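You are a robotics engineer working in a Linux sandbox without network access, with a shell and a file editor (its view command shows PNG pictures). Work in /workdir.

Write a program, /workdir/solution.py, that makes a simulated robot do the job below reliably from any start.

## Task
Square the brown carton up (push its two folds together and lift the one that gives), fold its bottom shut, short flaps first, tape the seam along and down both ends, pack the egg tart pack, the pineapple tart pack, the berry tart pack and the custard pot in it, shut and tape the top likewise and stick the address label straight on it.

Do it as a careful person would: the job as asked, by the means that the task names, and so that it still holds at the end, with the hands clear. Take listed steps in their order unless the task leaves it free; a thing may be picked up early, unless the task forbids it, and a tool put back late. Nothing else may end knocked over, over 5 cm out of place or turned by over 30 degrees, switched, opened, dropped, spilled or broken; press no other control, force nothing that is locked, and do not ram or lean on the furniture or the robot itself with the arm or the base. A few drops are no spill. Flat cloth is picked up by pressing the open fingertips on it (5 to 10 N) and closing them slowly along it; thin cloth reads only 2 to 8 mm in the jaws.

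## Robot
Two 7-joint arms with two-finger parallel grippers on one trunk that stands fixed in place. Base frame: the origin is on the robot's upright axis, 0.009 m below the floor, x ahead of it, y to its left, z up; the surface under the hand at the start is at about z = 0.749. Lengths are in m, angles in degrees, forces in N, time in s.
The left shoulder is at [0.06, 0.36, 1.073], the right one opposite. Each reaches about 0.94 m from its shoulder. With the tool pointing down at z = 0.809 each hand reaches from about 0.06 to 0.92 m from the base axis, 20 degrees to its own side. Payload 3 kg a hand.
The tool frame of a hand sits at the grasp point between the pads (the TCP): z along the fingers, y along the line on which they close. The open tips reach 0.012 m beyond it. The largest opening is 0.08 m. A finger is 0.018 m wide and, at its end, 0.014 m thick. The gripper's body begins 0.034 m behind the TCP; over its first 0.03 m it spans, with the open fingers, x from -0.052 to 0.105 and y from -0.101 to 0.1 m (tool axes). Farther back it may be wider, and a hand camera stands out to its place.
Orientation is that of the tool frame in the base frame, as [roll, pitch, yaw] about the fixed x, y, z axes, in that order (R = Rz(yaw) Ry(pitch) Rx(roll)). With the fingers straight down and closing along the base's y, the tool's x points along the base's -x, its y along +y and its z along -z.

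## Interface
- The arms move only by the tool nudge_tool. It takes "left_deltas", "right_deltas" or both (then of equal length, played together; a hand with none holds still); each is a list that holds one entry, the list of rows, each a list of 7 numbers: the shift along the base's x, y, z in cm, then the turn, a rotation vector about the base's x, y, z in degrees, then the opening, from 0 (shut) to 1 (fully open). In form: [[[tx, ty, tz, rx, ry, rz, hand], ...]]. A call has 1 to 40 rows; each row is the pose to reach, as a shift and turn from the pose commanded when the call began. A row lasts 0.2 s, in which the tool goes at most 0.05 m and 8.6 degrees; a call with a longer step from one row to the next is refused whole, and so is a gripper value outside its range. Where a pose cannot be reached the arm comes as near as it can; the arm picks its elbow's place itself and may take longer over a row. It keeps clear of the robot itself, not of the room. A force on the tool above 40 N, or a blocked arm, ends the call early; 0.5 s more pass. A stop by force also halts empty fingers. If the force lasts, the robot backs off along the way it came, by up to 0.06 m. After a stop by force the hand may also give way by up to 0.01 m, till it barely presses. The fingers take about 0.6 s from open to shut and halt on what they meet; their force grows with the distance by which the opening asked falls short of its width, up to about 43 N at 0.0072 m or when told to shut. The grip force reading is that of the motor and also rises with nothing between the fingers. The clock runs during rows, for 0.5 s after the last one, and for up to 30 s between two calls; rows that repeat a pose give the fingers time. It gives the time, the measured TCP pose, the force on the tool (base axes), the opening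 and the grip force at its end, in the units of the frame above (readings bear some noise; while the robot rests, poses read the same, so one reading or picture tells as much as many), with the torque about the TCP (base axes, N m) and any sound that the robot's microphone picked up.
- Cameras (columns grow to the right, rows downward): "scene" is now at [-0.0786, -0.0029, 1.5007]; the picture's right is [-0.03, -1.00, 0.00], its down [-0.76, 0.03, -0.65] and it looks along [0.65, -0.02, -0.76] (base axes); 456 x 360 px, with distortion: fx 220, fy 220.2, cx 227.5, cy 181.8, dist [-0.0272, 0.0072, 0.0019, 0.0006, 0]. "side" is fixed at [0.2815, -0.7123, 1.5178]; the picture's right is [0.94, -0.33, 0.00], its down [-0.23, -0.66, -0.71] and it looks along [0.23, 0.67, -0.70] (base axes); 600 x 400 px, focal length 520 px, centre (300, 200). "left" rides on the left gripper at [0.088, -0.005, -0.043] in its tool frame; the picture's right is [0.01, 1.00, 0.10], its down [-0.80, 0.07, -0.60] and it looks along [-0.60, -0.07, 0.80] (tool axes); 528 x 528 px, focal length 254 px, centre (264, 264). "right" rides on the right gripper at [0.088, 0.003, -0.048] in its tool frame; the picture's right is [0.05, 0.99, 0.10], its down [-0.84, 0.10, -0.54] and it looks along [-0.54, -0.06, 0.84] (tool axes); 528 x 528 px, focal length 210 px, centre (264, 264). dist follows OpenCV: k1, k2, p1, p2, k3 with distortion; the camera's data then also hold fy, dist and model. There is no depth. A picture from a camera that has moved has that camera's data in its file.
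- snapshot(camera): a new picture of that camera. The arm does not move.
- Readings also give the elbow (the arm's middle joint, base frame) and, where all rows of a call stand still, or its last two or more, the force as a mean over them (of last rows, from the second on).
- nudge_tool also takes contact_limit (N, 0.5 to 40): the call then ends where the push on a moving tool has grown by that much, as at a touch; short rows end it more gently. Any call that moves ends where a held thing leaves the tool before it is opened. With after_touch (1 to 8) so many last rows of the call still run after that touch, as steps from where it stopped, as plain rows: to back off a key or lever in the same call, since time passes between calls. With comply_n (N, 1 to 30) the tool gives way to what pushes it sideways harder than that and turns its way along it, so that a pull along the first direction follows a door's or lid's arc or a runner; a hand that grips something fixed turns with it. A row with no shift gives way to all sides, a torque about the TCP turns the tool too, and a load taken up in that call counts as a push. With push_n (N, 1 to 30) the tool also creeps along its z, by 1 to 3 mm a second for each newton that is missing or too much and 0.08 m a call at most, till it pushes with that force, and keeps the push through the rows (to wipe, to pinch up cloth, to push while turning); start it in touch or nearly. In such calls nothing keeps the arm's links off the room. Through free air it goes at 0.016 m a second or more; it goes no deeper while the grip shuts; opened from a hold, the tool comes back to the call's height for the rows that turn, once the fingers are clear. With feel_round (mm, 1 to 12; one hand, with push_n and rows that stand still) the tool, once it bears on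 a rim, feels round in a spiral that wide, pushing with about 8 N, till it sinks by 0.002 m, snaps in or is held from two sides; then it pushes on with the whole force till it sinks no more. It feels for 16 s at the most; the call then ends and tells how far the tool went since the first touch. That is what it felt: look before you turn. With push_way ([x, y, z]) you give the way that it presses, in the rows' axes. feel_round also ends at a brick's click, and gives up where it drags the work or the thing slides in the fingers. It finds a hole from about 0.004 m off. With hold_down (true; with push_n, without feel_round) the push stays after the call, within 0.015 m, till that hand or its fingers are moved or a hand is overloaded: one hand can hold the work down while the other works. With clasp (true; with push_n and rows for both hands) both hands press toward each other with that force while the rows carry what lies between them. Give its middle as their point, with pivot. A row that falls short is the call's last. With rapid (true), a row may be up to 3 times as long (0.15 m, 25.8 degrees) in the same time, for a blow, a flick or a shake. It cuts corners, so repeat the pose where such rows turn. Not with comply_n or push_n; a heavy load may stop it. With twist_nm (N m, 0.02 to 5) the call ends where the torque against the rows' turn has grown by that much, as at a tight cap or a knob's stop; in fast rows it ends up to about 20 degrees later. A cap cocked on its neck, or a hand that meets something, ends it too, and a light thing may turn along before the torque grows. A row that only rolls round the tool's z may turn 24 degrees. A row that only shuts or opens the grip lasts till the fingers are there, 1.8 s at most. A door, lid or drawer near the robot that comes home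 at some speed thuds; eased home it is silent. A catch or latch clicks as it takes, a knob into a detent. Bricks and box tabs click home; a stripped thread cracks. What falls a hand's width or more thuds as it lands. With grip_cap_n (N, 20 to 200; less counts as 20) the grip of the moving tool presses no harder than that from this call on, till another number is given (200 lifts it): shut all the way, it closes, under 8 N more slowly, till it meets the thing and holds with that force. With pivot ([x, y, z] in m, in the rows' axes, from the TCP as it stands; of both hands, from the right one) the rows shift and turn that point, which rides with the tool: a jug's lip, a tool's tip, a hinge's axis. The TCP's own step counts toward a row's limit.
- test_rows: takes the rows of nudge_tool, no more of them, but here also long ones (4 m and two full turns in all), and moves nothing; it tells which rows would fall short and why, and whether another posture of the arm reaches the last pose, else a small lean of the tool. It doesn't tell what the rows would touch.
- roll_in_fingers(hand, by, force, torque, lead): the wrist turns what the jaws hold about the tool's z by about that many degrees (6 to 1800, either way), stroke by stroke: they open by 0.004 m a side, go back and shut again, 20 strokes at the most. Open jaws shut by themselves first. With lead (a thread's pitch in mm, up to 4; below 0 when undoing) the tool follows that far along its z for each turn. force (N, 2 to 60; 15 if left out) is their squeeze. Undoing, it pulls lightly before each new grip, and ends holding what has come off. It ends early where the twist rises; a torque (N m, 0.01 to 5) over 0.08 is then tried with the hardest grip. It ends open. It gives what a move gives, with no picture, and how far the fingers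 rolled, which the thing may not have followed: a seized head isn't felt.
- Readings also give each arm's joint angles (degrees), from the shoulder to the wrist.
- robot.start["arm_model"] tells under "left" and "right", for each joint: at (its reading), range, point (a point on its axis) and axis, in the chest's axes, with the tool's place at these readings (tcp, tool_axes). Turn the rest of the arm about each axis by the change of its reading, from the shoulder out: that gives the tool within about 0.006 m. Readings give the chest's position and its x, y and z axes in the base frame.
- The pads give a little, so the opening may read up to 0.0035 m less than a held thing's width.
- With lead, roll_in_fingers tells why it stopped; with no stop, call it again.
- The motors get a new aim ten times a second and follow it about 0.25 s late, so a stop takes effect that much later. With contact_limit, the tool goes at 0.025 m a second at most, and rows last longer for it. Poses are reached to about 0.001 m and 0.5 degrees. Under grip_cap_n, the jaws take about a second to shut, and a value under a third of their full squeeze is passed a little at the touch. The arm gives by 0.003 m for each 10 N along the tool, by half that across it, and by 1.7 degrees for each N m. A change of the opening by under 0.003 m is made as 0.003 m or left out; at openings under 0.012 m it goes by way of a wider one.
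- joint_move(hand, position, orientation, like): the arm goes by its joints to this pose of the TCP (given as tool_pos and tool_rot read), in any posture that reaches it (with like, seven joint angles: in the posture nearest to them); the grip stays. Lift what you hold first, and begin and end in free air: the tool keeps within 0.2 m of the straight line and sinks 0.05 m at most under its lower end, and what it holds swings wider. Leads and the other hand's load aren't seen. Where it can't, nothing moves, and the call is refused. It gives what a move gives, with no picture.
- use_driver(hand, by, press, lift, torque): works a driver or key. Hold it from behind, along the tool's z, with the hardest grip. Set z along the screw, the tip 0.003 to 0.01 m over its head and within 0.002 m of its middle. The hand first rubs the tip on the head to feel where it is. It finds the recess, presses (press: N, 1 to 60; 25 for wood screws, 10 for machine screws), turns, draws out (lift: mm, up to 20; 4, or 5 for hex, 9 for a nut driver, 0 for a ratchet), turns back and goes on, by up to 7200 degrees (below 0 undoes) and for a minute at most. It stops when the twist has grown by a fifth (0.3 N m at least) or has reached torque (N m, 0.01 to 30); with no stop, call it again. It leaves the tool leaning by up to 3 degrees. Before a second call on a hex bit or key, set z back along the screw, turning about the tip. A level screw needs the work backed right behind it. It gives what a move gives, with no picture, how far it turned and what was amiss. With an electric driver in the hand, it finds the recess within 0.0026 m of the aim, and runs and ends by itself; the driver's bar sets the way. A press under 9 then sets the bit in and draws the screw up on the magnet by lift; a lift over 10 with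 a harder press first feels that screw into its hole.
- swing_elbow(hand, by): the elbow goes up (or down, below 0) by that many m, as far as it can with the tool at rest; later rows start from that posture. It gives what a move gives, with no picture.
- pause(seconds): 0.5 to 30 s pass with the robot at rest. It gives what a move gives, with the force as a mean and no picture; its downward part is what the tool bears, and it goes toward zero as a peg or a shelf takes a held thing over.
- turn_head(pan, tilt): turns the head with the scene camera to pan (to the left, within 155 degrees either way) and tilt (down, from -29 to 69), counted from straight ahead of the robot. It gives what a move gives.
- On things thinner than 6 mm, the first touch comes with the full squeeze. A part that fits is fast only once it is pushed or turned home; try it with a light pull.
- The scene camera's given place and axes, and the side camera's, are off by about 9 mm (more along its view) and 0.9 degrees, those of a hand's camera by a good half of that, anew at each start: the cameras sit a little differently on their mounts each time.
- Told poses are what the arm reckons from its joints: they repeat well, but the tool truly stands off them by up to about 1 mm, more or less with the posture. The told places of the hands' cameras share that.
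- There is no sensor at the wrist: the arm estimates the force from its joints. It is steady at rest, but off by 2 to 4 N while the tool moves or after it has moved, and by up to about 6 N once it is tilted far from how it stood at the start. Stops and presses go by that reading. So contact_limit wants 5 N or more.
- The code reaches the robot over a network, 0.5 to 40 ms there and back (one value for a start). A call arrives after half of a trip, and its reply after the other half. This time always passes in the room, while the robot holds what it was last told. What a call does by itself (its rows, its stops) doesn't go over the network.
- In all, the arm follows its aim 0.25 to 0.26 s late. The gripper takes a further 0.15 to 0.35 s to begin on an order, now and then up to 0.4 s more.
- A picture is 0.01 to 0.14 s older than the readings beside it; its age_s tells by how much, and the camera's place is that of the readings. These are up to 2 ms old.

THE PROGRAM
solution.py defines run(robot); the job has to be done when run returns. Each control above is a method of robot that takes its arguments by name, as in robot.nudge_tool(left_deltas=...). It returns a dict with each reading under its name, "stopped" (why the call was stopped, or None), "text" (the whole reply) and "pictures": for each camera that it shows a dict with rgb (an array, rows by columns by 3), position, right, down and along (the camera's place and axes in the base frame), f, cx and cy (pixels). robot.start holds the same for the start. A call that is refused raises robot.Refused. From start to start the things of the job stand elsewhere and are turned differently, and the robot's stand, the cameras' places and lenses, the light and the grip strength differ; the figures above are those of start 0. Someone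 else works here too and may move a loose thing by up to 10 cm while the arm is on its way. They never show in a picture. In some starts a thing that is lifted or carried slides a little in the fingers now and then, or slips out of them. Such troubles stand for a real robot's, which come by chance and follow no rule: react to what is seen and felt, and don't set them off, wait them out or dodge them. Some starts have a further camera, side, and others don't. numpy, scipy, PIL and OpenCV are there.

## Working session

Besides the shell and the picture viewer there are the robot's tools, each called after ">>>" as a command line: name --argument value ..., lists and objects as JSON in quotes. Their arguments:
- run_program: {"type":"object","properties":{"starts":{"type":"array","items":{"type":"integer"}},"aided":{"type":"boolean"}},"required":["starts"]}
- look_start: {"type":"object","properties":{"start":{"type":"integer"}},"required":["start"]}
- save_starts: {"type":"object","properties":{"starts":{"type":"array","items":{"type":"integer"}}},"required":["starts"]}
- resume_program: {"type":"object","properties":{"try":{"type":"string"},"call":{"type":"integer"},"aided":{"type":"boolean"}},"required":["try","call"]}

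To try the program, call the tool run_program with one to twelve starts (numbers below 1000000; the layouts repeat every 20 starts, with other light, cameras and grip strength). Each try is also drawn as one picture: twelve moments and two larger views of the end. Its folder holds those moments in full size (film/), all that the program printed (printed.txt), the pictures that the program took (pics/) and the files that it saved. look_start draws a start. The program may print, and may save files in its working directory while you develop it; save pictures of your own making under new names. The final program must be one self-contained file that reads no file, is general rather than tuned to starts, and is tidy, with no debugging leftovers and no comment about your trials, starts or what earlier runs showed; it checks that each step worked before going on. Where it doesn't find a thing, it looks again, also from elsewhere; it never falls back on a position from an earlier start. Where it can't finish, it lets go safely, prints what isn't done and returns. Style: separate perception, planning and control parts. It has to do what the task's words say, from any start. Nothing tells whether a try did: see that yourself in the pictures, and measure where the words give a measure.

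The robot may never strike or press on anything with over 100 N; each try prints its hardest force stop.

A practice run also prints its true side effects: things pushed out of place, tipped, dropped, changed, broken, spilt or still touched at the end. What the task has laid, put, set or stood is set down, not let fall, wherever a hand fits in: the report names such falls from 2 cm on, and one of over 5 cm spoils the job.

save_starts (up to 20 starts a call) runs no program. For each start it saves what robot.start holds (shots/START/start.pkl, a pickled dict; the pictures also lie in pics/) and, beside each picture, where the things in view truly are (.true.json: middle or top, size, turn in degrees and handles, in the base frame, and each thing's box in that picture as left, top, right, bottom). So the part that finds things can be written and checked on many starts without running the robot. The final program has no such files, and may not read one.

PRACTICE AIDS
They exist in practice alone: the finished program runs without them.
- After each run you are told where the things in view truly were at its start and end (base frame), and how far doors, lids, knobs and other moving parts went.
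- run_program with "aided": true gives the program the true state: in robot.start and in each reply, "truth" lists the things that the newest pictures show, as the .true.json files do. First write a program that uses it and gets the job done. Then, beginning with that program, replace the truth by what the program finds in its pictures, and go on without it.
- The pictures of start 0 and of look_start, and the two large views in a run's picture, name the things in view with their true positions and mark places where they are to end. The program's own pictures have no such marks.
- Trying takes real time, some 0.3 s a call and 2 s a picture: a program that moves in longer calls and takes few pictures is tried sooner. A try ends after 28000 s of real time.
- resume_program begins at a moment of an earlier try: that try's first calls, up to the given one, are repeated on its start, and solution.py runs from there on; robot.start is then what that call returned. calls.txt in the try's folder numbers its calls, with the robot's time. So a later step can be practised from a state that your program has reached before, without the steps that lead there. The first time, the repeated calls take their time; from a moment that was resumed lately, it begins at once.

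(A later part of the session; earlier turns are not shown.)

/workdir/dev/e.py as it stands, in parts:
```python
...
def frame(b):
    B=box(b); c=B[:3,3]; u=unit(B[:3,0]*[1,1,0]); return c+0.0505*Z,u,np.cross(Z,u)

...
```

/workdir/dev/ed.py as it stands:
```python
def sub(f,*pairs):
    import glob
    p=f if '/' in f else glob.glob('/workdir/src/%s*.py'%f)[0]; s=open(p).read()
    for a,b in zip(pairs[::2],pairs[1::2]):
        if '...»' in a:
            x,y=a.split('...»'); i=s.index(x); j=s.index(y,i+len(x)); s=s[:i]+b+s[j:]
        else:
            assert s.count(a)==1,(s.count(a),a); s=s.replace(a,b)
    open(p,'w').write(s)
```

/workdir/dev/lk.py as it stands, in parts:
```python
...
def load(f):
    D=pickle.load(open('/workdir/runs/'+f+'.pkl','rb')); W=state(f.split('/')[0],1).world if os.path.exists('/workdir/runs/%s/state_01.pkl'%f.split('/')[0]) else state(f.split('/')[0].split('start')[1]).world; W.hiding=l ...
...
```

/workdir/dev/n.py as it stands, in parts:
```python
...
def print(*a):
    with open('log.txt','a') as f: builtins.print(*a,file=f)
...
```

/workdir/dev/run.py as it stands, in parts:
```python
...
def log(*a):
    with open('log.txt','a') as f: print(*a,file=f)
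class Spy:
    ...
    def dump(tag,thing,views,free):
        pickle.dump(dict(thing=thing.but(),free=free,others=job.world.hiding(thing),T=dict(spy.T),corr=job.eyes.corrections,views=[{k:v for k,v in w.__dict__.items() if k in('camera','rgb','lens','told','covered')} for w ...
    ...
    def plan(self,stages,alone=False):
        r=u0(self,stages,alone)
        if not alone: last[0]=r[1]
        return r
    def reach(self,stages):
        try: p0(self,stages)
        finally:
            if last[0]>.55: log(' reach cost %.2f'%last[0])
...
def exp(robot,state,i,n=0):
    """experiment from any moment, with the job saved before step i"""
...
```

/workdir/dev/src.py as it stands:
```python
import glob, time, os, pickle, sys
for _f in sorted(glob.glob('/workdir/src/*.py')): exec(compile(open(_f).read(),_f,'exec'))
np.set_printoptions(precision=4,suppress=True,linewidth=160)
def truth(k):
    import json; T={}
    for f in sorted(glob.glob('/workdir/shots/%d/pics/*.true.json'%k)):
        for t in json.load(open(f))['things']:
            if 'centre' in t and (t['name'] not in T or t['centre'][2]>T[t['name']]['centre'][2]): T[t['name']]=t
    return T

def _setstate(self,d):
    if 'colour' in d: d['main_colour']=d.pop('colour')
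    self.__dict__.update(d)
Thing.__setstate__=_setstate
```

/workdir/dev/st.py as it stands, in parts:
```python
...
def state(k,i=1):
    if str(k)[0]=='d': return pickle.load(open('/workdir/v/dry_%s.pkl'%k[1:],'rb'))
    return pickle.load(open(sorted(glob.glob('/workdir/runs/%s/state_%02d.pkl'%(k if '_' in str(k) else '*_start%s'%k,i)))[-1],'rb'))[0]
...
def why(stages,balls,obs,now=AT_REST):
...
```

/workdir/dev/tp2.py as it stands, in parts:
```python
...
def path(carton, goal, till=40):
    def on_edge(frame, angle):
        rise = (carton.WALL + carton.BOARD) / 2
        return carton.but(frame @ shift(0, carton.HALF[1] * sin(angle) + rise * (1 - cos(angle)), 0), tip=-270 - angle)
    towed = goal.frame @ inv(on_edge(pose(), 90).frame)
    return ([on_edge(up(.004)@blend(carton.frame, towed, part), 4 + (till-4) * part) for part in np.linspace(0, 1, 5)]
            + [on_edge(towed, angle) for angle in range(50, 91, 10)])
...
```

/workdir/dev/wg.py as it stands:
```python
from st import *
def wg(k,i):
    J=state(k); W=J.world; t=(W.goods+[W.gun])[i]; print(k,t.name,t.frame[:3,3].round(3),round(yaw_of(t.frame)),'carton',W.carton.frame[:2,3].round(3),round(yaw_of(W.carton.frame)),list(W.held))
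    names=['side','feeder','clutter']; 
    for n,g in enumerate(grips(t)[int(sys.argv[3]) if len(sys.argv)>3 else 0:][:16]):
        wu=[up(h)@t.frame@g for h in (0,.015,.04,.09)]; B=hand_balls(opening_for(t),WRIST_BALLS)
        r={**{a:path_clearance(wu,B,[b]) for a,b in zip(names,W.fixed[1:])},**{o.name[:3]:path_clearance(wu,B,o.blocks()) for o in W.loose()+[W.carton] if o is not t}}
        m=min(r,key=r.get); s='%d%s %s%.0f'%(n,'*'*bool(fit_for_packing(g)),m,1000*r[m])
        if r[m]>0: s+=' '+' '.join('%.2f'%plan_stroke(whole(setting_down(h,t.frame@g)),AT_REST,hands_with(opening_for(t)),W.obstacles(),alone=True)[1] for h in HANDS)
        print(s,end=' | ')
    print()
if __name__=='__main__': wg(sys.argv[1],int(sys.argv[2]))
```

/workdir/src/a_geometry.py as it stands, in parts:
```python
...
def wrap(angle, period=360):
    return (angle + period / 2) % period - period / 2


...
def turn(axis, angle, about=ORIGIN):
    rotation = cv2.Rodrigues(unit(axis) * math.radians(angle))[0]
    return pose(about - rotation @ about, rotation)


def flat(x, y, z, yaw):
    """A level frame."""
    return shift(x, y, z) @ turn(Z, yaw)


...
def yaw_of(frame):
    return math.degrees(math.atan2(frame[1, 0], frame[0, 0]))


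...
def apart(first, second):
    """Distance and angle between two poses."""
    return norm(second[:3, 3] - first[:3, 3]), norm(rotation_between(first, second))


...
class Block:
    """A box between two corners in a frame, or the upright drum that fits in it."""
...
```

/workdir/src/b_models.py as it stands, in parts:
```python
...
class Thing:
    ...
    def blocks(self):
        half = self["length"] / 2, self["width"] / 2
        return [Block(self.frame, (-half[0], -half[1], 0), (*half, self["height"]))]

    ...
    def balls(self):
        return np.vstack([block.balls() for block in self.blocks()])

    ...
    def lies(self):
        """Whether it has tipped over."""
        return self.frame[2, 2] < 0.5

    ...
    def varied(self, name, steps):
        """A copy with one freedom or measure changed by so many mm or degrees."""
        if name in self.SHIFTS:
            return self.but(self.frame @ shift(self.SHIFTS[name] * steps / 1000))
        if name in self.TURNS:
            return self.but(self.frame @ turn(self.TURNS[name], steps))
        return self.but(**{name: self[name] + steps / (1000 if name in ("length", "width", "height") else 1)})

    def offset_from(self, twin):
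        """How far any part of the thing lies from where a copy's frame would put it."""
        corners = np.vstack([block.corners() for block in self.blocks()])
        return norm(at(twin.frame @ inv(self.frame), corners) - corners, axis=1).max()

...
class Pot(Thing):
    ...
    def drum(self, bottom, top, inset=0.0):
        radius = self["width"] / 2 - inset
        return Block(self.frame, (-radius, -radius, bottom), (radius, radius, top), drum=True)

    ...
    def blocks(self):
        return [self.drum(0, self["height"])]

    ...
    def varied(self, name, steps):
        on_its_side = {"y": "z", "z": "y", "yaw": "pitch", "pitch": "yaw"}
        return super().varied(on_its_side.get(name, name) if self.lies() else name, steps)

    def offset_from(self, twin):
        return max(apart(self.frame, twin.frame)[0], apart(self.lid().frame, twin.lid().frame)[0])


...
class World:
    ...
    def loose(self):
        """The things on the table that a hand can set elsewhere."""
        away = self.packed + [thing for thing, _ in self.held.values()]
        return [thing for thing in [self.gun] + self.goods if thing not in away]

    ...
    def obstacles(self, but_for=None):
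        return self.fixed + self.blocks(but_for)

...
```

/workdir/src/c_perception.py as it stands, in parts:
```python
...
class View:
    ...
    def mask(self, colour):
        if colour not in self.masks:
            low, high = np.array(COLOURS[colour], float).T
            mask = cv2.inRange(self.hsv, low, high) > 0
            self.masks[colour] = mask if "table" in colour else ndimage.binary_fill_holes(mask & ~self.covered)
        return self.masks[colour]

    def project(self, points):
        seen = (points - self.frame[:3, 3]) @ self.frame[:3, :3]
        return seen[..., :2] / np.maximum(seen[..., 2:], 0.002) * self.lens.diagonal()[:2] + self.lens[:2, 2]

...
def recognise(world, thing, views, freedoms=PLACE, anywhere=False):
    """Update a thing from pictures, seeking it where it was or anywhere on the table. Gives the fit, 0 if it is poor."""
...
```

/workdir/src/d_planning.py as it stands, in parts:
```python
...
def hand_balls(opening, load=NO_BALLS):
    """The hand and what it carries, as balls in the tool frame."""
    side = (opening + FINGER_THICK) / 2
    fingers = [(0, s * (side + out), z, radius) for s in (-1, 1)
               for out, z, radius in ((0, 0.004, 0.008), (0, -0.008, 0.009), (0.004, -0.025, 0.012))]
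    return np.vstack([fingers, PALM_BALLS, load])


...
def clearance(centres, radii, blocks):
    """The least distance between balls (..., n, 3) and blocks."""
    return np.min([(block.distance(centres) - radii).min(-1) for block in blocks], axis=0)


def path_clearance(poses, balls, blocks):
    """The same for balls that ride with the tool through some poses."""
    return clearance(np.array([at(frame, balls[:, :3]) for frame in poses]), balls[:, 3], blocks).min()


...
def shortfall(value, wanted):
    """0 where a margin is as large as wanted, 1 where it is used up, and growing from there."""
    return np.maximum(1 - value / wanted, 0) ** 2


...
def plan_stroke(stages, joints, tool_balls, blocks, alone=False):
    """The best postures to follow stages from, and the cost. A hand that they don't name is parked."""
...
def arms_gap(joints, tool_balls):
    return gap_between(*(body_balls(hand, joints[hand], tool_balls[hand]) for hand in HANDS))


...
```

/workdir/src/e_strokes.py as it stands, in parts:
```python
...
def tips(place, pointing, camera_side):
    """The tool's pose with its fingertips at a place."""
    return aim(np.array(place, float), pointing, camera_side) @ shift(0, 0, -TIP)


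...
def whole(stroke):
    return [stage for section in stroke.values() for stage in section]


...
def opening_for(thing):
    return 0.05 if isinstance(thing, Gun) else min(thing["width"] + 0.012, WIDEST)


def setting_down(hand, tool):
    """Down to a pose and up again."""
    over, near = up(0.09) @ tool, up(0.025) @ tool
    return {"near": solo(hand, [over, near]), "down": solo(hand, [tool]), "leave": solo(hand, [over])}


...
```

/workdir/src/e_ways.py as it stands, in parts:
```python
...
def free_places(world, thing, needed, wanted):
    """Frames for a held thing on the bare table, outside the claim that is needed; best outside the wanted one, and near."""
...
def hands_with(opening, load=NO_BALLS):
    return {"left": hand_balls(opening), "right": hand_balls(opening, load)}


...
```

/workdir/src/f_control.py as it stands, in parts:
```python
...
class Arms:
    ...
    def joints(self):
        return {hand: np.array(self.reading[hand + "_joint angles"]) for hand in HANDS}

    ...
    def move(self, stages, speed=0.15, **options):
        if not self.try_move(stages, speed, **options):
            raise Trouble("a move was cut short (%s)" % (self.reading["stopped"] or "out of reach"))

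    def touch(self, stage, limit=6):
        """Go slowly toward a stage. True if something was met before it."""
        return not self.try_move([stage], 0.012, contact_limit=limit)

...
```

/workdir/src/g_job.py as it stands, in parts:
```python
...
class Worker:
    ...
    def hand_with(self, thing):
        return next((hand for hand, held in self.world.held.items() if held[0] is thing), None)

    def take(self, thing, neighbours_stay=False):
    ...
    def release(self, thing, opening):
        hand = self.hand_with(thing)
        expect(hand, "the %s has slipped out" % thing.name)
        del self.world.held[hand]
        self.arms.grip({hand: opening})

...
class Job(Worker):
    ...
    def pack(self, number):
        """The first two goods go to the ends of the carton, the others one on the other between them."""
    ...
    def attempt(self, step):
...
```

```bash
cd /workdir/dev && cat > t_.py <<'EOF'
from st import *
J=state('d59'); W=J.world; t=W.goods[3]
for lean in (11,20,30,40,50,60):
    out=''
    for yaw in (-20,0,10,20,30,45):
        g=tips((0,0,t['height']-.016),-Z*cos(lean)+X*sin(lean),X); F=flat(*t.frame[:3,3],yaw)@g
        wu=[up(h)@F for h in (0,.015,.04,.09)]
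        out+=' | %.0f %.2f'%(1000*path_clearance(wu,hand_balls(opening_for(t),WRIST_BALLS),W.obstacles(t)[1:]),plan_stroke(whole(setting_down('right',F)),AT_REST,hands_with(.07),W.obstacles(),alone=True)[1])
        if yaw==20: w=why(whole(setting_down('right',F)),hands_with(.07),W.obstacles())
    print(lean,out,w.split(' r[')[-1])
print(W.carton.measures)
EOF
python3 t_.py
```

```text
11  | 65 inf | 66 inf | 68 inf | 70 inf | 71 inf | 74 inf inf
20  | 45 2.30 | 49 0.95 | 46 0.91 | 46 0.86 | 48 0.83 | 55 1.00 j4=45@3/7 link14 col391 miss0]
30  | 23 1.00 | 25 1.27 | 20 1.31 | 19 1.16 | 23 0.98 | 36 0.76 j2=85@3/7 link3 col392 miss0]
40  | 7 1.21 | -4 1.86 | -8 1.36 | -9 0.95 | 1 0.79 | 23 0.79 j2=80@3/7 link8 col387 miss0]
50  | -13 1.43 | -37 1.91 | -36 0.98 | -32 0.61 | -12 0.72 | 19 0.99 j2=84@3/7 link25 col387 miss0]
60  | -38 1.74 | -50 1.64 | -47 1.08 | -50 0.63 | -17 0.64 | 18 2.01 j2=84@3/7 link35 col386 miss0]
{'tip': -360, 'skew': 0, 'bottom+x': 90, 'bottom+y': 90, 'bottom-x': 90, 'bottom-y': 90, 'top+x': 0, 'top+y': -50, 'top-x': 0, 'top-y': -50}
```

```bash
cd /workdir/dev && cat > e_.py <<'EOF'
from ed import sub
sub('e_s','''            for offset in offsets for lean in (PACKING_LEAN, 0, -6, 30, 45) for yaw in range(0, 360, max(thing.period, 45))]''',
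'''            for offset in offsets for lean in (PACKING_LEAN, 0, -6, 30, 42) for yaw in yaws]''',
'''    return [turn(Z, yaw) @ tips((offset, 0,''','''    yaws = sorted(range(0, 360, thing.period), key=lambda yaw: yaw % 45)
    return [turn(Z, yaw) @ tips((offset, 0,''')
EOF
python3 e_.py; cp ../runs/080_start54/state_99.pkl ../runs/x54/state_13.pkl; cat > t_.py <<'EOF'
from lk import *
J,n,T=pickle.load(open('/workdir/runs/x54/state_13.pkl','rb')); D,W,V=load('080_start54/look_0526'); t=J.world.goods[3]; print(recognise(J.world,t,V,PLACE,True),t.lies(),n)
os.makedirs('/workdir/runs/x_start1054',exist_ok=True); pickle.dump((J,n,T),open('/workdir/runs/x_start1054/state_13.pkl','wb'))
EOF
python3 t_.py; cd ..; dev/dr 39 59 x_start1054:13
```

```text
0.8823529411764706 True 558
079_start39 W[ 15. -20.] L[ 0. 30.]-64 T0,-64 |1 >tap >pin |6 >tap |13 TROUBLE no hand can get at the custard pot <pack put_in take take expect> t508 (37s)
x_start1054 |13 TROUBLE no hand can get at the custard pot <pack put_in take take expect> t0 (0s)
080_start59 W[0. 0.] L[ 0. 30.]-64 T0,-64 |1 >tap >pin |6 >tap |13 >cus |16 >tap |19 >tap t827 (53s)
```

```bash
cd /workdir/dev && python3 wg.py d1054 3; python3 wg.py d39 3 72;  python3 wg.py d39 3 88; python3 wg.py d39 3 104; sed -i 's/^    if n==.*//' t_.py; cat > t_.py <<'EOF'
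from lk import *
D,W,V=load('080_start54/look_0526'); cv2.imwrite('/workdir/v/a.png',np.hstack([V[0].rgb[:360],V[1].rgb])[...,::-1])
EOF
python3 t_.py
```

```text
d1054 custard pot [0.841 0.32  0.773] 93 carton [ 0.538 -0.078] -63 []
0 side-16 | 1 clutter-26 | 2 side-15 | 3 side-15 | 4 side-14 | 
d39 custard pot [ 0.867 -0.081  0.741] 2 carton [ 0.537 -0.1  ] -64 []
0 car41 inf 1.41 | 1 car47 inf 0.95 | 2 clutter43 inf inf | 3 clutter45 inf inf | 4 clutter54 inf inf | 5 clutter42 inf inf | 6 clutter47 inf inf | 7 car46 inf inf | 8 car35 inf 1.39 | 9 car51 inf 1.19 | 10 clutter39 inf inf | 11 clutter56 inf inf | 12 clutter57 inf inf | 13 clutter39 inf inf | 14 clutter58 inf inf | 15 car40 inf 1.05 | 
d39 custard pot [ 0.867 -0.081  0.741] 2 carton [ 0.537 -0.1  ] -64 []
0 car37 inf 1.15 | 1 car45 inf 4.25 | 2 clutter40 inf inf | 3 clutter53 inf inf | 4 clutter49 inf inf | 5 clutter41 inf inf | 6 car54 inf inf | 7 car40 inf 1.06 | 8 car1 inf 1.75 | 9 car24 inf 1.03 | 10 clutter37 inf inf | 11 clutter31 inf inf | 12 clutter4 inf inf | 13 clutter30 inf inf | 14 clutter43 inf inf | 15 car40 9.21 3.55 | 
d39 custard pot [ 0.867 -0.081  0.741] 2 carton [ 0.537 -0.1  ] -64 []
0 car-6 | 1 car37 inf 1.31 | 2 clutter30 inf inf | 3 clutter18 inf inf | 4 clutter13 inf inf | 5 clutter30 inf inf | 6 clutter57 inf inf | 7 car27 8.45 1.30 | 8 car-2 | 9 car34 inf 1.05 | 10 clutter30 inf inf | 11 clutter8 inf inf | 12 clutter31 inf inf | 13 clutter34 inf inf | 14 car52 inf inf | 15 car16 9.61 1.59 | 
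```

View /workdir/v/a.png

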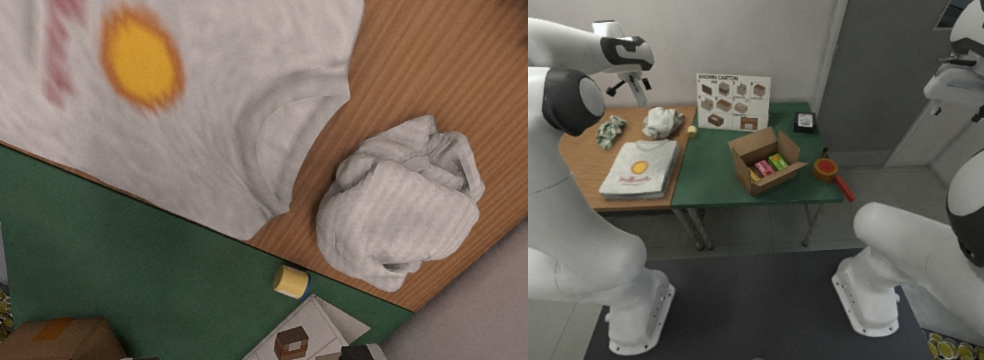

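```bash
cd /workdir/dev && cat > e_.py <<'EOF'
from ed import sub
sub('e_w','''class Claim:''','''def stretch_to(places):
    """How far places lie, seen from above, from the nearer shoulder."""
    return np.min([norm((places - shoulder)[:, :2], axis=1) for shoulder in SHOULDER.values()], axis=0)


class Claim:''',
'''        return np.all([clearance(offsets[:, None] + hand[:, :3], hand[:, 3], self.blocks) < 0.011 for hand in hands], axis=0)
''','''        cramped = [clearance(offsets[:, None] + hand[:, :3], hand[:, 3], self.blocks) < 0.011 for hand in hands]
        return np.all(cramped, axis=0) | (stretch_to(offsets + thing.frame[:3, 3]) > EASY_STRETCH)
''',
'''        stretch = np.min([norm((cells - shoulder)[:, :2], axis=1) for shoulder in SHOULDER.values()], axis=0)
''','''        stretch = stretch_to(cells)
''','shortfall(0.82 - stretch','shortfall(EASY_STRETCH - stretch',
'''WRIST_BALLS = ''','''EASY_STRETCH = 0.825                        # further from its shoulder, an arm cannot reach over the carton
WRIST_BALLS = ''',
'hand_balls(opening, WRIST_BALLS), obstacles[1:])','hand_balls(opening, WRIST_BALLS), obstacles)')
sub('g_','arms.joints(), world.obstacles(thing))','arms.joints(), world.obstacles(thing)[1:])','arms.joints(), world.fixed + world.carton.blocks())','arms.joints(), world.fixed[2:] + world.carton.blocks())')
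EOF
python3 e_.py; cat > t_.py <<'EOF'
from src import *
print({k:[round(float(stretch_to(np.array([t['centre']]))[0]),2) for n,t in truth(k).items() if ('tart' in n or 'pot' in n or 'gun' in n) and stretch_to(np.array([t['centre']]))[0]>.76] for k in range(20)})
EOF
python3 t_.py; cd ..; dev/dr 39 x_start1054:13
```

```text
{0: [], 1: [], 2: [], 3: [], 4: [], 5: [], 6: [], 7: [0.78], 8: [], 9: [], 10: [], 11: [0.8], 12: [], 13: [0.81], 14: [], 15: [0.78], 16: [], 17: [], 18: [], 19: [0.85]}
Traceback (most recent call last):
  File "/workdir/dev/dryrun.py", line 62, in <module>
    a=a.split(':'); dry(a[0] if '_' in a[0] else sorted(glob.glob('/workdir/runs/*_start%s/state_01.pkl'%a[0]))[-1].split('/')[-2],*map(int,a[1:]))
                    ~~~^^^^^^^^^^^^^^^^^^^^^^^^^^^^^^^^^^^^^^^^^^^^^^^^^^^^^^^^^^^^^^^^^^^^^^^^^^^^^^^^^^^^^^^^^^^^^^^^^^^^^^^^^^^^^^^^^^^^^^^^^^^^
  File "/workdir/dev/dryrun.py", line 54, in dry
    try: step()
         ~~~~^^
  File "/workdir/src/g_job.py", line 277, in pack
    self.put_in(thing, end, floor)
    ~~~~~~~~~~~^^^^^^^^^^^^^^^^^^^
  File "/workdir/src/g_job.py", line 283, in put_in
    self.take(thing)
    ~~~~~~~~~^^^^^^^
  File "/workdir/dev/dryrun.py", line 40, in take
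    def take(s,t,*a,**k): s.cur=t; return t0_(s,t,*a,**k)
                                          ~~~^^^^^^^^^^^^
  File "/workdir/src/g_job.py", line 74, in take
    self.keep_eye_on(thing, [hand])
    ~~~~~~~~~~~~~~~~^^^^^^^^^^^^^^^
  File "/workdir/src/g_job.py", line 47, in keep_eye_on
    if not (self.doubted and thing.offset_from(self.doubted) < 0.006 or self.eyes.still_there(thing, cameras, within=0.022)):
                             ~~~~~~~~~~~~~~~~~^^^^^^^^^^^^^^
  File "/workdir/src/b_models.py", line 103, in offset_from
    return max(apart(self.frame, twin.frame)[0], apart(self.lid().frame, twin.lid().frame)[0])
                                                                         ^^^^^^^^
AttributeError: 'Pack' object has no attribute 'lid'
079_start39 W[ 15. -20.] L[ 0. 30.]-64 T0,-64 |1 >tap >pin >cus 21s |6 >tap |16 >tap |19 >tap t845 (53s)
```

```bash
cd /workdir/dev && cat > e_.py <<'EOF'
from ed import sub
sub('b_','''        return max(apart(self.frame, twin.frame)[0], apart(self.lid().frame, twin.lid().frame)[0])''',
'''        return max(norm(at(self.frame, spot) - at(twin.frame, spot)) for spot in (ORIGIN, self["height"] * Z))''')
EOF
python3 e_.py; cd ..; dev/dr x_start1054:13
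```

```text
x_start1054 |13 l-fixed1-8@take:feel_way([near]) l-fixed1-14@take:expect(not touch(*[dow l-fixed1-8@take:grip({hand: thing[widt l-fixed1-5@take:move([leave], 0.1) >cus l-cus-3@release:grip({hand: opening}) 16s |16 >tap |19 >tap t357 (26s)
```

```bash
cd /workdir && dev/go 13 13 x54 3
```

```text
(no output)
```

>>> resume_program --try "080_start54" --call 558 --aided true

```text
start 54: the simulator could not run this start; take another
```

```bash
cd /workdir && ls runs | tail -5; ls runs/081* 2>/dev/null | head
```

```text
080_start56
080_start59
081_start54
x54
x_start1054
log.txt
look_0567.pkl
look_0574.pkl
look_0583.pkl
look_0592.pkl
pics
printed.txt
solution.py
still_0562.pkl
still_0587.pkl
```

```bash
cd /workdir && dev/lg 081_start54 13 13 170; cat runs/081_start54/printed.txt | tail -5
```

```text
== 13 pack item 4 of 4 @558 t860 (0s)
 still#562 custard p 0.00 off 0 err -22.0,58.2,-0.0 ! NO
 see#567 custard p ls 0.00 moved 0 err -22.0,58.2,-0.0 ! FAILED
 see#567 custard p ls 0.00 0.79 0.53 0.76 moved 92 err -1.0,27.2,0.0 
!! Trouble: the custard pot is no longer where it was.
 see#574 carton lrs 0.91 moved 0 err 0.2,-0.0,0.6 
 see#583 custard p ls 0.81 moved 1 err -0.6,27.4,0.0 
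 still#587 custard p 0.43 off 4 err -0.6,27.4,0.0 ! NO
 see#592 custard p ls 0.74 moved 5 err -1.9,26.6,0.0 
 .595 feel_way([near]) L[0,-1,0] w66.6 ftf-51 
 still#597 custard p 0.37 off 4 err -1.9,26.6,0.0 
Trouble: the custard pot is no longer where it was.
```

```bash
cd /workdir && grep "^== 1[0-4]" runs/080_start56/log.txt; dev/lg 080_start56 10 13 100 | grep "still#.*\(tar\|cus\|pinea\)" | awk '{print $1,$2}' | uniq -f1 | tr '\n' ' '; cd dev; python3 -c "
from st import *
J=state('080_start56',13); print([(t.name,t.frame[:2,3],t['height']) for t in J.world.loose()])"
```

```text
== 10 pack item 1 of 4 @395 t693 (932s)
== 11 pack item 2 of 4 @437 t752 (993s)
== 12 pack item 3 of 4 @478 t809 (1056s)
== 13 pack item 4 of 4 @512 t852 (1104s)
== 14 fold the short flaps at the top @546 t897 (1150s)
still#401 egg still#442 pineapple still#483 berry still#517 custard Traceback (most recent call last):
  File "<string>", line 3, in <module>
    J=state('080_start56',13); print([(t.name,t.frame[:2,3],t['height']) for t in J.world.loose()])
                                                            ~^^^^^^^^^^
  File "/workdir/src/b_models.py", line 14, in __getitem__
    return self.measures[measure]
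           ~~~~~~~~~~~~~^^^^^^^^^
KeyError: 'height'
```

```bash
cd /workdir && cat > solution.py <<'EOF'
import sys; sys.path.insert(0,'/workdir/dev')
from run import *
def run(robot):
    job,arms,W,snap,tr=exp(robot,'080_start56',13,512); src.ATTEMPTS=3
    log('== 13 x'); pot=W.goods[3]; job.take(pot); h=job.hand_with(pot); g=W.held[h][1]
    f=free_places(W,pot,job.work_space,Claim())[0]; log(h,f[:3,3])
    opts=[flat(*f[:2,3],W.height+.05,y)@turn(Y,-72)@aim(ORIGIN,-Z,X) for y in range(-120,121,30)]
    opts=[o for o in opts if path_clearance([o],hand_balls(.08,WRIST_BALLS),W.obstacles()[1:])>.005]
    o=min(opts,key=lambda o:arms.plan(whole(setting_down(h,o)))[1]); s=setting_down(h,o)
    arms.reach(whole(s)); arms.move(s['near']); arms.touch(*s['down']); job.release(pot,.08); arms.move(s['leave']); tr('custard pot')
    pot.frame=flat(*f[:3,3],0)
    job.attempt(lambda:job.pack(3)); tr('custard pot')
EOF
```

```text
(no output)
```

>>> resume_program --try "080_start56" --call 512 --aided true

```text
start 56: the program crashed; ended at 962 s after 87 calls; force stops 0; side effects: none; picture: runs/082_start56/film.png
truly, at the start (base frame, m): brown carton middle [0.473, -0.025, 0.738], turned -85.0 degrees; egg tart pack middle [0.32, 0.179, 0.755], turned 76.0 degrees; brown carton inside top [0.428, -0.029, 0.82], turned -85.0 degrees; pineapple tart pack middle [0.437, 0.175, 0.755], turned -5.0 degrees; berry tart pack middle [0.695, -0.012, 0.755], turned 99.0 degrees; custard pot middle [0.549, 0.128, 0.763], turned 94.0 degrees; address label middle [0.735, -0.339, 0.812], turned -105.0 degrees; folded white t-shirt middle [0.473, 0.45, 0.786], turned -88.0 degrees; folded white t-shirt middle [0.483, 0.458, 0.765], turned -87.0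 degrees; folded white t-shirt middle [0.48, 0.449, 0.746], turned -89.0 degrees; brown carton back wall middle [0.487, -0.184, 0.748], turned to 178.0 degrees (shut 90.0, open 0.0); brown carton back top flap middle [0.578, -0.176, 0.748], turned to 0.0 degrees (shut 90.0, open 0.0); brown carton back bottom flap middle [0.396, -0.192, 0.748], turned to 0.0 degrees (shut 90.0, open 0.0); red tape gun middle [0.487, -0.379, 0.766], turned 17.0 degrees; white t-shirt middle [0.802, 0.452, 0.782], its own corners (two of the hem, then the upper outer ends) [[0.902, 0.413, 0.738], [0.87, 0.43, 0.738], [0.898, 0.495, 0.767], [0.897, 0.481, 0.74]], the middle of its top edge [0.743, 0.471, 0.815], 12% lying open; brown carton left top flap middle [0.556, 0.023, 0.745], turned to 0.0 degrees (shut 90.0, open 0.0)
truly, at the end (base frame, m): brown carton middle [0.61, -0.031, 0.789], turned -63.0 degrees; egg tart pack middle [0.499, 0.013, 0.762], turned 29.0 degrees; brown carton inside top [0.538, -0.068, 0.744], turned -63.0 degrees; pineapple tart pack middle [0.578, -0.138, 0.762], turned 25.0 degrees; berry tart pack middle [0.543, -0.07, 0.758], turned 28.0 degrees; custard pot middle [0.489, -0.384, 0.762], turned 63.0 degrees; address label middle [0.735, -0.339, 0.812], turned -105.0 degrees; brown carton back top flap middle [0.438, -0.124, 0.865], turned to -51.0 degrees (shut 90.0, open 0.0); brown carton right top flap middle [0.594, -0.179, 0.876], turned to -0.2 degrees (shut 90.0, open 0.0); brown carton back wall middle [0.467, -0.11, 0.789], turned to 91.7 degrees (shut 90.0, open 0.0); brown carton left top flap middle [0.483, 0.038, 0.876], turned to 0.0 degrees (shut 90.0, open 0.0); brown carton right wall middle [0.594, -0.179, 0.789], turned to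 88.3 degrees (shut 90.0, open 0.0); red tape gun middle [0.572, -0.44, 0.766], turned 15.0 degrees
truly, parts that move: brown carton back wall turns from 90 (shut) to 0 (open) degrees: 178 at the start, 45 to 178 on the way, 91.7 at the end; brown carton back top flap turns from 90 (shut) to 0 (open) degrees: 0 at the start, -88.5 to 1.1 on the way, -51 at the end; brown carton back bottom flap turns from 90 (shut) to 0 (open) degrees: 0 at the start, 0 to 90.3 on the way, 90.2 at the end; brown carton left top flap turns from 90 (shut) to 0 (open) degrees: 0 at the start, 0 to 0 on the way, 0 at the end; brown carton left wall turns from 90 (shut) to 0 (open) degrees: 2 at the start, 2 to 135 on the way, 88.3 at the end; brown carton front top flap turns from 90 (shut) to 0 (open) degrees: 0 at the start, -87.1 to 1.2 on the way, -50.1 at the end; brown carton left bottom flap turns from 90 (shut) to 0 (open) degrees: 0 at the start, 0 to 146.3 on the way, 89.9 at the end; brown carton front bottom flap turns from 90 (shut) to 0 (open) degrees: 0 at the start, 0 to 90.3 on the way, 90.2 at the end
Trouble: a move was cut short (out of reach).
Trouble: a move was cut short (out of reach).
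Trouble: a move was cut short (out of reach).
Traceback (most recent call last):
  File "solution.py", line 12, in run
    job.attempt(lambda:job.pack(3)); tr('custard pot')
    ~~~~~~~~~~~^^^^^^^^^^^^^^^^^^^^
  File "/workdir/src/g_job.py", line 465, in attempt
    raise Trouble("%d attempts have failed" % ATTEMPTS)
src.Trouble: 3 attempts have failed
```

```bash
cd /workdir && dev/lg 082_start56 13 13 150 | grep -v refused
```

```text
== 13 x
 still#517 custard p 0.93 off 0 err 1.0,0.2,0.0 
 .518 feel_way([near]) R[1,-2,1] w65.0 ktf-51 
 still#520 custard p 0.96 off 0 err 1.0,0.2,0.0 
 .521 expect(not touch(*[down],limit=10 R[1,-1,1] w65.0 ktf-51 
 still#523 custard p 0.95 off 0 err 1.0,0.2,0.0 
 .524 grip({hand: thing[width] - SQUEEZE R[1,-1,1] w50.6g12 ktf-51 
 .525 leave R[2,-2,-2] w50.6g11 ktf-51 
right [ 0.49 -0.38 0.736]
 .528 R[1,-1,2] w50.6g11 ktf-51 
 .529 R[-1,-3,1] w50.6g12 ktf-51 
 .530 grip({hand: opening}) R[0,-1,2] w79.6 ktf-51 
 .531 R[-1,-2,2] w79.6 ktf-51 ftf-50 
 T ('stard pot',[0.489,-0.384,0.762],63.0,87,None)
 still#536 custard p 0.17 off 14 err 4.0,0.9,-0.0 ! NO
 see#544 custard p lrs 0.19 moved 0 err 4.0,0.9,-0.0 ! FAILED
 see#544 custard p lrs 0.19 0.22 moved 0 err 4.0,0.9,-0.0 ! FAILED
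 .548 eyes.locate(thing) L[0,1,1] w80.0 ktf-51 !{'left hand out of reach,appr': 'row 2 (row 2: the arm would meet the other arm; short by 0.004 m and 
!! Trouble: a move was cut short (out of reach).
 see#555 carton lrs 0.78 moved 0 err 1.0,1.2,0.8 
 see#565 custard p lrs 0.15 moved 0 err 4.0,0.9,-0.0 ! FAILED
 see#565 custard p lrs 0.15 0.28 moved 0 err 4.0,0.9,-0.0 ! FAILED
 .569 eyes.check_loose_things() L[1,0,-1] w80.0 ktf-51 !{'left hand out of reach,appr': 'row 2 (row 2: the arm would meet the other arm; short by 0.00
!! Trouble: a move was cut short (out of reach).
 see#576 carton lrs 0.79 moved 0 err 0.7,1.0,0.8 
 see#586 custard p lrs 0.11 moved 0 err 4.0,0.9,-0.0 ! FAILED
 see#586 custard p lrs 0.11 0.28 0.20 moved 0 err 4.0,0.9,-0.0 ! FAILED
 .590 eyes.check_loose_things() L[1,0,1] w80.0 ktf-51 !{'left hand out of reach,appr': 'row 2 (row 2: the arm would meet the other arm; short by 0.004
!! Trouble: a move was cut short (out of reach).
```

```bash
cd /workdir/dev && cat > t_.py <<'EOF'
from lk import *
D,W,V=load('082_start56/look_0544'); t=D['thing']; T=D['T']['custard pot']
ims=[]
for v in V:
    c=v.project(np.array(T['centre'])).astype(int); r=60 if v.camera!='scene' else 30
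    im=v.rgb.copy(); im2=im.copy(); m=v.mask('cream'); im2[m]=(255,0,255); im2[v.covered]//=2
    ims+=[np.vstack([cv2.resize(i[c[1]-r:c[1]+r,c[0]-r:c[0]+r],(300,300),interpolation=cv2.INTER_NEAREST) for i in (im,im2)])]; print(v.hsv[c[1],c[0]])
cv2.imwrite('/workdir/v/a.png',np.hstack(ims)[...,::-1])
EOF
python3 t_.py; grep -B6 "^  .548" ../runs/082_start56/log.txt | cut -c1-330; sed -n 190,260p ../src/d_planning.py | grep -v '^$'
```

```text
[47.6786  0.3049  2.2051]
[7.7987 0.1306 1.564 ]
[207.1885   0.1527   1.1394]
  .540 eyes.locate(thing) L[0, 0, -2] w80.0 R[0, -2, -1] w79.6 ktf-51 ftf-50 
 see#544 custard p lrs 0.19 moved 0 err 4.0,0.9,-0.0 ! FAILED
 see#544 custard p lrs 0.19 0.22 moved 0 err 4.0,0.9,-0.0 ! FAILED
  ! refused joint_move it found no way there; nothing moved left [58.7, 27.4, 0.5, 84.1, -0.2, 68.5, -3.7] [70. 27. -2. 77.  1. 77. 40.]
  ! refused joint_move it found no way there; nothing moved left [64.0, 26.9, -0.4, 80.6, 0.2, 72.5, 18.3] [70. 27. -2. 77.  1. 77. 40.]
  ! refused joint_move it found no way there; nothing moved left [66.7, 26.7, -0.8, 78.8, 0.3, 74.5, 29.2] [70. 27. -2. 77.  1. 77. 40.]
  .548 eyes.locate(thing) L[0, 1, 1] w80.0 ktf-51 !{'left hand out of reach, appr': 'row 2 (row 2: the arm would meet the other arm; short by 0.004 m and 1.0 degrees)'}
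        cost = norm([left[1], right[1], shortfall(gap_between(left[2], right[2]).min() + 0.015, 0.08)], 4)
        if cost < best[1]:
            best = {hand: start for hand, start in zip(HANDS, (left[0], right[0])) if hand in rows}, cost
    return best
def arms_gap(joints, tool_balls):
    return gap_between(*(body_balls(hand, joints[hand], tool_balls[hand]) for hand in HANDS))
def plan_route(hand, start, goal, tool_balls, other_arm, blocks, caution):
    """Postures that lead from start to goal in straight joint moves, or None.
    They keep margins from the things, the columns and the other arm; only close to its ends a route may be as tight
    as these are. A caution under 1 lessens the margins.
    """
    def room(joints):
        body = body_balls(hand, joints, tool_balls)
        return np.column_stack([clearance(*body, blocks + ROBOT_BLOCKS), column_gap(*body), gap_between(body, other_arm)])
    def free(joints):
        tight = [room_there - 0.003 + 0.001 * caution ** 2 * abs(joints - end).max(1, keepdims=True)
                 for end, room_there in zip(ends, room_at_ends)]
        return (room(joints) >= np.minimum(np.minimum(*tight), caution * np.array([0.035, 0.035, 0.1]))).all(1)
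    def leg_is_free(i, j):
        return free(np.linspace(nodes[i], nodes[j], int(abs(nodes[i] - nodes[j]).max() / 2.5) + 2)).all()
    ends = np.array([start, goal])
    room_at_ends, nodes = room(ends), ends
    if leg_is_free(0, 1):
        return [goal]
    raised = [follow(hand, end[None], [shift(0, 0, 0.04 * k) @ tool_pose(hand, end) for k in range(1, 7)])[0][0, 1::2]
              for end in ends]
    random = np.random.default_rng(0)
    mixes = random.dirichlet((1, 1, 0.7), 90) @ [start, goal, PARKED] + random.normal(0, 18, (90, 7))
    extra = np.clip(np.vstack(raised + [PARKED, mixes]), JOINT_LOW + 6, JOINT_HIGH - 6)
    nodes = np.vstack([ends, extra[free(extra) & (extra[:, 3] > 45)]])
    lengths = norm((nodes[:, None] - nodes) * (1, 1, 1, 1, 0.6, 0.6, 0.4), axis=2) + 20
    checked = set()
    while True:
        total, previous = dijkstra(lengths, indices=1, return_predecessors=True)
        if math.isinf(total[0]):
            return None
        way = [0]
        while way[-1] != 1:
            way.append(previous[way[-1]])
        for i, j in zip(way, way[1:]):
            if (i, j) not in checked and not leg_is_free(i, j):
                lengths[i, j] = lengths[j, i] = 0
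                break
            checked.add((i, j))
        else:
            return list(nodes[way[1:]])
def short_legs(hand, start, goal):
    """Split a straight joint move into legs on which the tool keeps close to a straight line."""
    tcp = forward(hand, np.linspace(start, goal, 11))[0]
    stray = norm(tcp - np.linspace(tcp[0], tcp[-1], 11), axis=1).max()
    if stray < 0.1 and tcp[:, 2].min() > min(tcp[0, 2], tcp[-1, 2]) - 0.02 and abs(goal - start).max() < 110:
        return [goal]
    middle = (start + goal) / 2
    return short_legs(hand, start, middle) + short_legs(hand, middle, goal)
```

View /workdir/v/a.png

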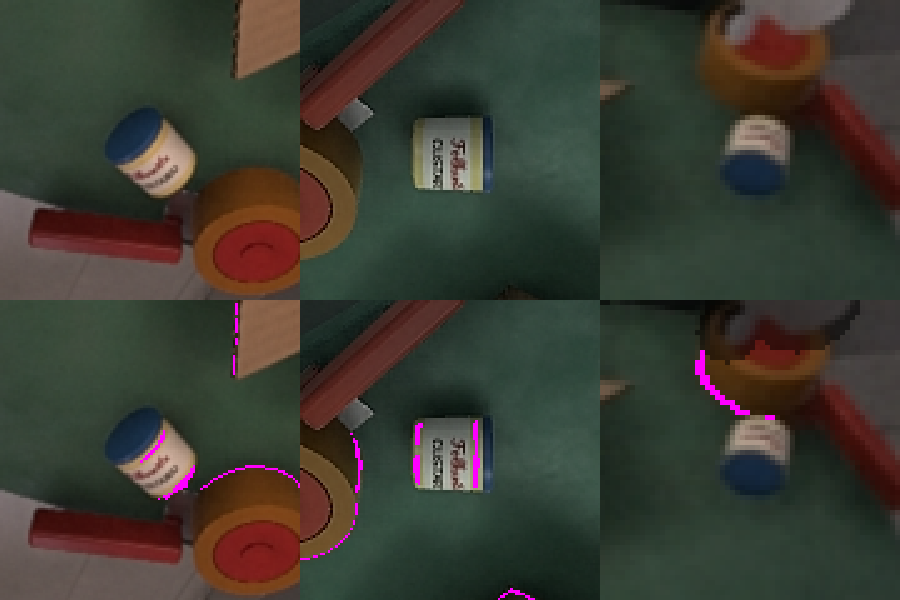

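```bash
cd /workdir/dev && cat > e_.py <<'EOF'
from ed import sub
sub('c_','''"cream": ((39, 62), (0.3, 0.72), (0, 9)),
''','''"cream": ((39, 62), (0.1, 0.72), (0, 9)), "pale": ((-80, 100), (0, 0.3), (1.1, 9)),
''','''            low, high = np.array(COLOURS[colour], float).T
            mask = cv2.inRange(self.hsv, low, high) > 0
''','''            mask = np.any([cv2.inRange(self.hsv, *np.array(COLOURS[part], float).T) for part in colour.split(" or ")], axis=0)
''')
sub('b_','''"""It is known by its lid while it stands, and by its body once it has tipped over (then y points up)."""''','''"""It is known by its lid while it stands, and by its whole shape once it has tipped over (then y points up)."""''',
'    def drum(self...»    def varied(self, name, steps):\n        on_its','''    def blocks(self, bottom=0.0):
        radius = self["width"] / 2
        return [Block(self.frame, (-radius, -radius, bottom), (radius, radius, self["height"]), drum=True)]

    def lid(self):
        return self.blocks(self["height"] - 0.006)[0]

    def colour(self):
        return "blue or cream or pale or white" if self.lies() else "blue"

    def coloured_blocks(self):
        return self.blocks() if self.lies() else [self.lid()]

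''')
sub('f_','''                    if (path_clearance([frame], hand_balls(WIDEST), self.world.obstacles()) > 0.04
                            and self.arms.plan([{**stage, hand: frame}], alone=not stage)[1] < 0.6):
''','''                    goals, cost = self.arms.plan([{**stage, hand: frame}], alone=not stage)
                    if (cost < 0.6 and path_clearance([frame], hand_balls(WIDEST), self.world.obstacles()) > 0.04
                            and arms_gap({**AT_REST, **goals}, self.arms.balls()) > 0.04):
''','''        for hand in HANDS:
            if hand not in self.world.held:
                for bearing''','''        for hand in sorted(HANDS, key=lambda hand: norm(SHOULDER[hand] - place)):
            if hand not in self.world.held:
                for bearing''')
EOF
python3 e_.py; cat > t_.py <<'EOF'
from lk import *
for n in ('080_start54/look_0526','080_start54/look_0530','080_start54/look_0534','081_start54/look_0567','082_start56/look_0544','082_start56/look_0565','082_start56/look_0586'):
    D,W,V=load(n); t=D['thing']; W.goods=state('080_'+n[4:11],13).world.goods
    S=[]; f0=src.fit
    def ff(*a,**k): r=f0(*a,**k); S.append('%s%.2f'%('L'*int(r[0].lies()),r[1])); return r
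    src.fit=ff
    s=recognise(W,t,V,PLACE,True); src.fit=f0; T=D['T']['custard pot']
    print(n[-4:],*S,at(t.frame,0,0,t['height']/2),t.frame[:3,2],round(yaw_of(t.frame)),T['centre'],T.get('yaw'))
    if n[-4:]=='0567':
        for m in ('0587',): D,W,V=load('081_start54/still_'+m); tw,s=fit(t,V,PLACE,D['others'],(0.012, 0.008, 0.004)); print(m,s,tw.offset_from(t))
EOF
python3 t_.py; ls ../runs/081_start54
```

```text
0526 0.00 L0.65 L0.50 L0.53 [0.8638 0.3217 0.7733] [0.947  0.3212 0.    ] 109 [0.867, 0.321, 0.774] 90.0
0530 0.00 L0.62 L0.65 L0.36 [0.8608 0.3242 0.7733] [-0.2593 -0.9658  0.    ] -15 [0.867, 0.321, 0.774] 90.0
0534 0.00 L0.61 L0.52 L0.65 [0.8604 0.3239 0.7733] [-0.2445 -0.9696  0.    ] -14 [0.867, 0.321, 0.774] 90.0
0567 0.00 L0.67 L0.45 L0.63 [0.8637 0.3227 0.7733] [0.9317 0.3631 0.    ] 111 [0.867, 0.321, 0.774] 90.0
0587 0.5789473684210527 0.012680254357522057
0544 0.19 0.22 L0.93 L0.37 L0.91 [ 0.4883 -0.3842  0.7622] [-0.9069  0.4214  0.    ] -115 [0.489, -0.384, 0.762] 63.0
0565 0.15 0.28 L0.87 L0.34 L0.88 [ 0.4882 -0.3852  0.7622] [-0.8993  0.4374  0.    ] -116 [0.489, -0.384, 0.762] 63.0
0586 0.11 0.28 L0.93 L0.93 L0.39 [ 0.4881 -0.3839  0.7622] [-0.9135  0.4069  0.    ] -114 [0.489, -0.384, 0.762] 63.0
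log.txt
look_0567.pkl
look_0574.pkl
look_0583.pkl
look_0592.pkl
pics
printed.txt
solution.py
still_0562.pkl
still_0587.pkl
still_0597.pkl
```

```bash
cd /workdir/dev && cat > t_.py <<'EOF'
from lk import *
for var in range(4):
  COLOURS['pale']=((-80,100),(0,(.3,.2)[var%2]),(1.1,9)); COLOURS['cream']=((39,(62,80)[var//2]),(.1,.72),(0,9))
  def cb(self):
    r=self['width']/2-.002
    return [Block(self.frame,(-r,-r,0),(r,r,self['height']-.002),drum=True)] if self.lies() else [self.lid()]
  Pot.coloured_blocks=cb; out=[]; ims=[]
  for n in ('080_start54/look_0526','080_start54/look_0530','080_start54/look_0534','081_start54/look_0567','082_start56/look_0544','082_start56/look_0565'):
    D,W,V=load(n); t=D['thing']; W.goods=state('080_'+n[4:11],13).world.goods
    s=recognise(W,t,V,PLACE,True); T=D['T']['custard pot']
    out+=['%.2f %.0f %.0f'%(s,1000*norm(at(t.frame,0,0,t['height']/2)-T['centre']),wrap(yaw_of(t.frame)-T['yaw']))]
    v=V[0]; c=v.project(np.array(T['centre'])).astype(int); r=35; im=v.rgb.copy(); im2=im.copy(); im2[v.mask(t.colour())]=(255,0,255); ims+=[np.vstack([cv2.resize(i[c[1]-r:c[1]+r,c[0]-r:c[0]+r],(140,140),interpolation=cv2.INTER_NEAREST) for i in (im,im2)])]
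  print(var,out)
cv2.imwrite('/workdir/v/a.png',np.hstack(ims)[...,::-1])
EOF
python3 t_.py
```

```text
0 ['0.83 2 10', '0.82 1 0', '0.86 1 2', '0.83 3 7', '0.94 2 -180', '0.91 2 -179']
1 ['0.83 2 10', '0.82 1 1', '0.86 1 2', '0.78 3 10', '0.94 2 -180', '0.91 2 -179']
2 ['0.73 5 -30', '0.85 1 1', '0.86 1 2', '0.78 3 11', '0.94 2 -180', '0.91 2 -179']
3 ['0.73 5 -30', '0.85 1 1', '0.86 1 2', '0.78 3 11', '0.94 2 -180', '0.91 2 -179']
```

View /workdir/v/a.png

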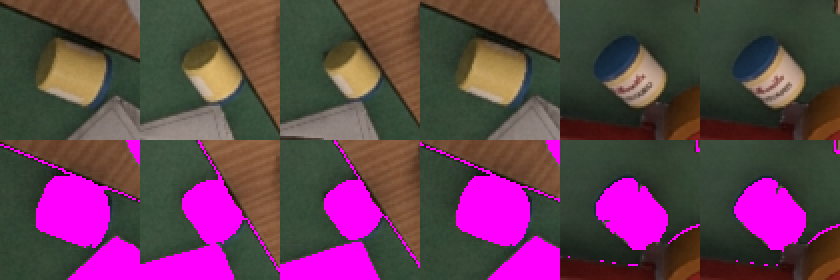

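```bash
cd /workdir/dev && cat > e_.py <<'EOF'
from ed import sub
sub('b_','''    def blocks(self, bottom=0.0):
        radius = self["width"] / 2
        return [Block(self.frame, (-radius, -radius, bottom), (radius, radius, self["height"]), drum=True)]
''','''    def blocks(self, bottom=0.0, inset=0.0):
        radius = self["width"] / 2 - inset
        return [Block(self.frame, (-radius, -radius, bottom), (radius, radius, self["height"] - inset), drum=True)]
''','return self.blocks() if self.lies() else','return self.blocks(inset=0.002) if self.lies() else',
'''max(norm(at(self.frame, spot) - at(twin.frame, spot)) for spot in (ORIGIN, self["height"] * Z))''','''apart(self.lid().frame, self.but(twin.frame).lid().frame)[0]''')
EOF
python3 e_.py
```

```text
(no output)
```

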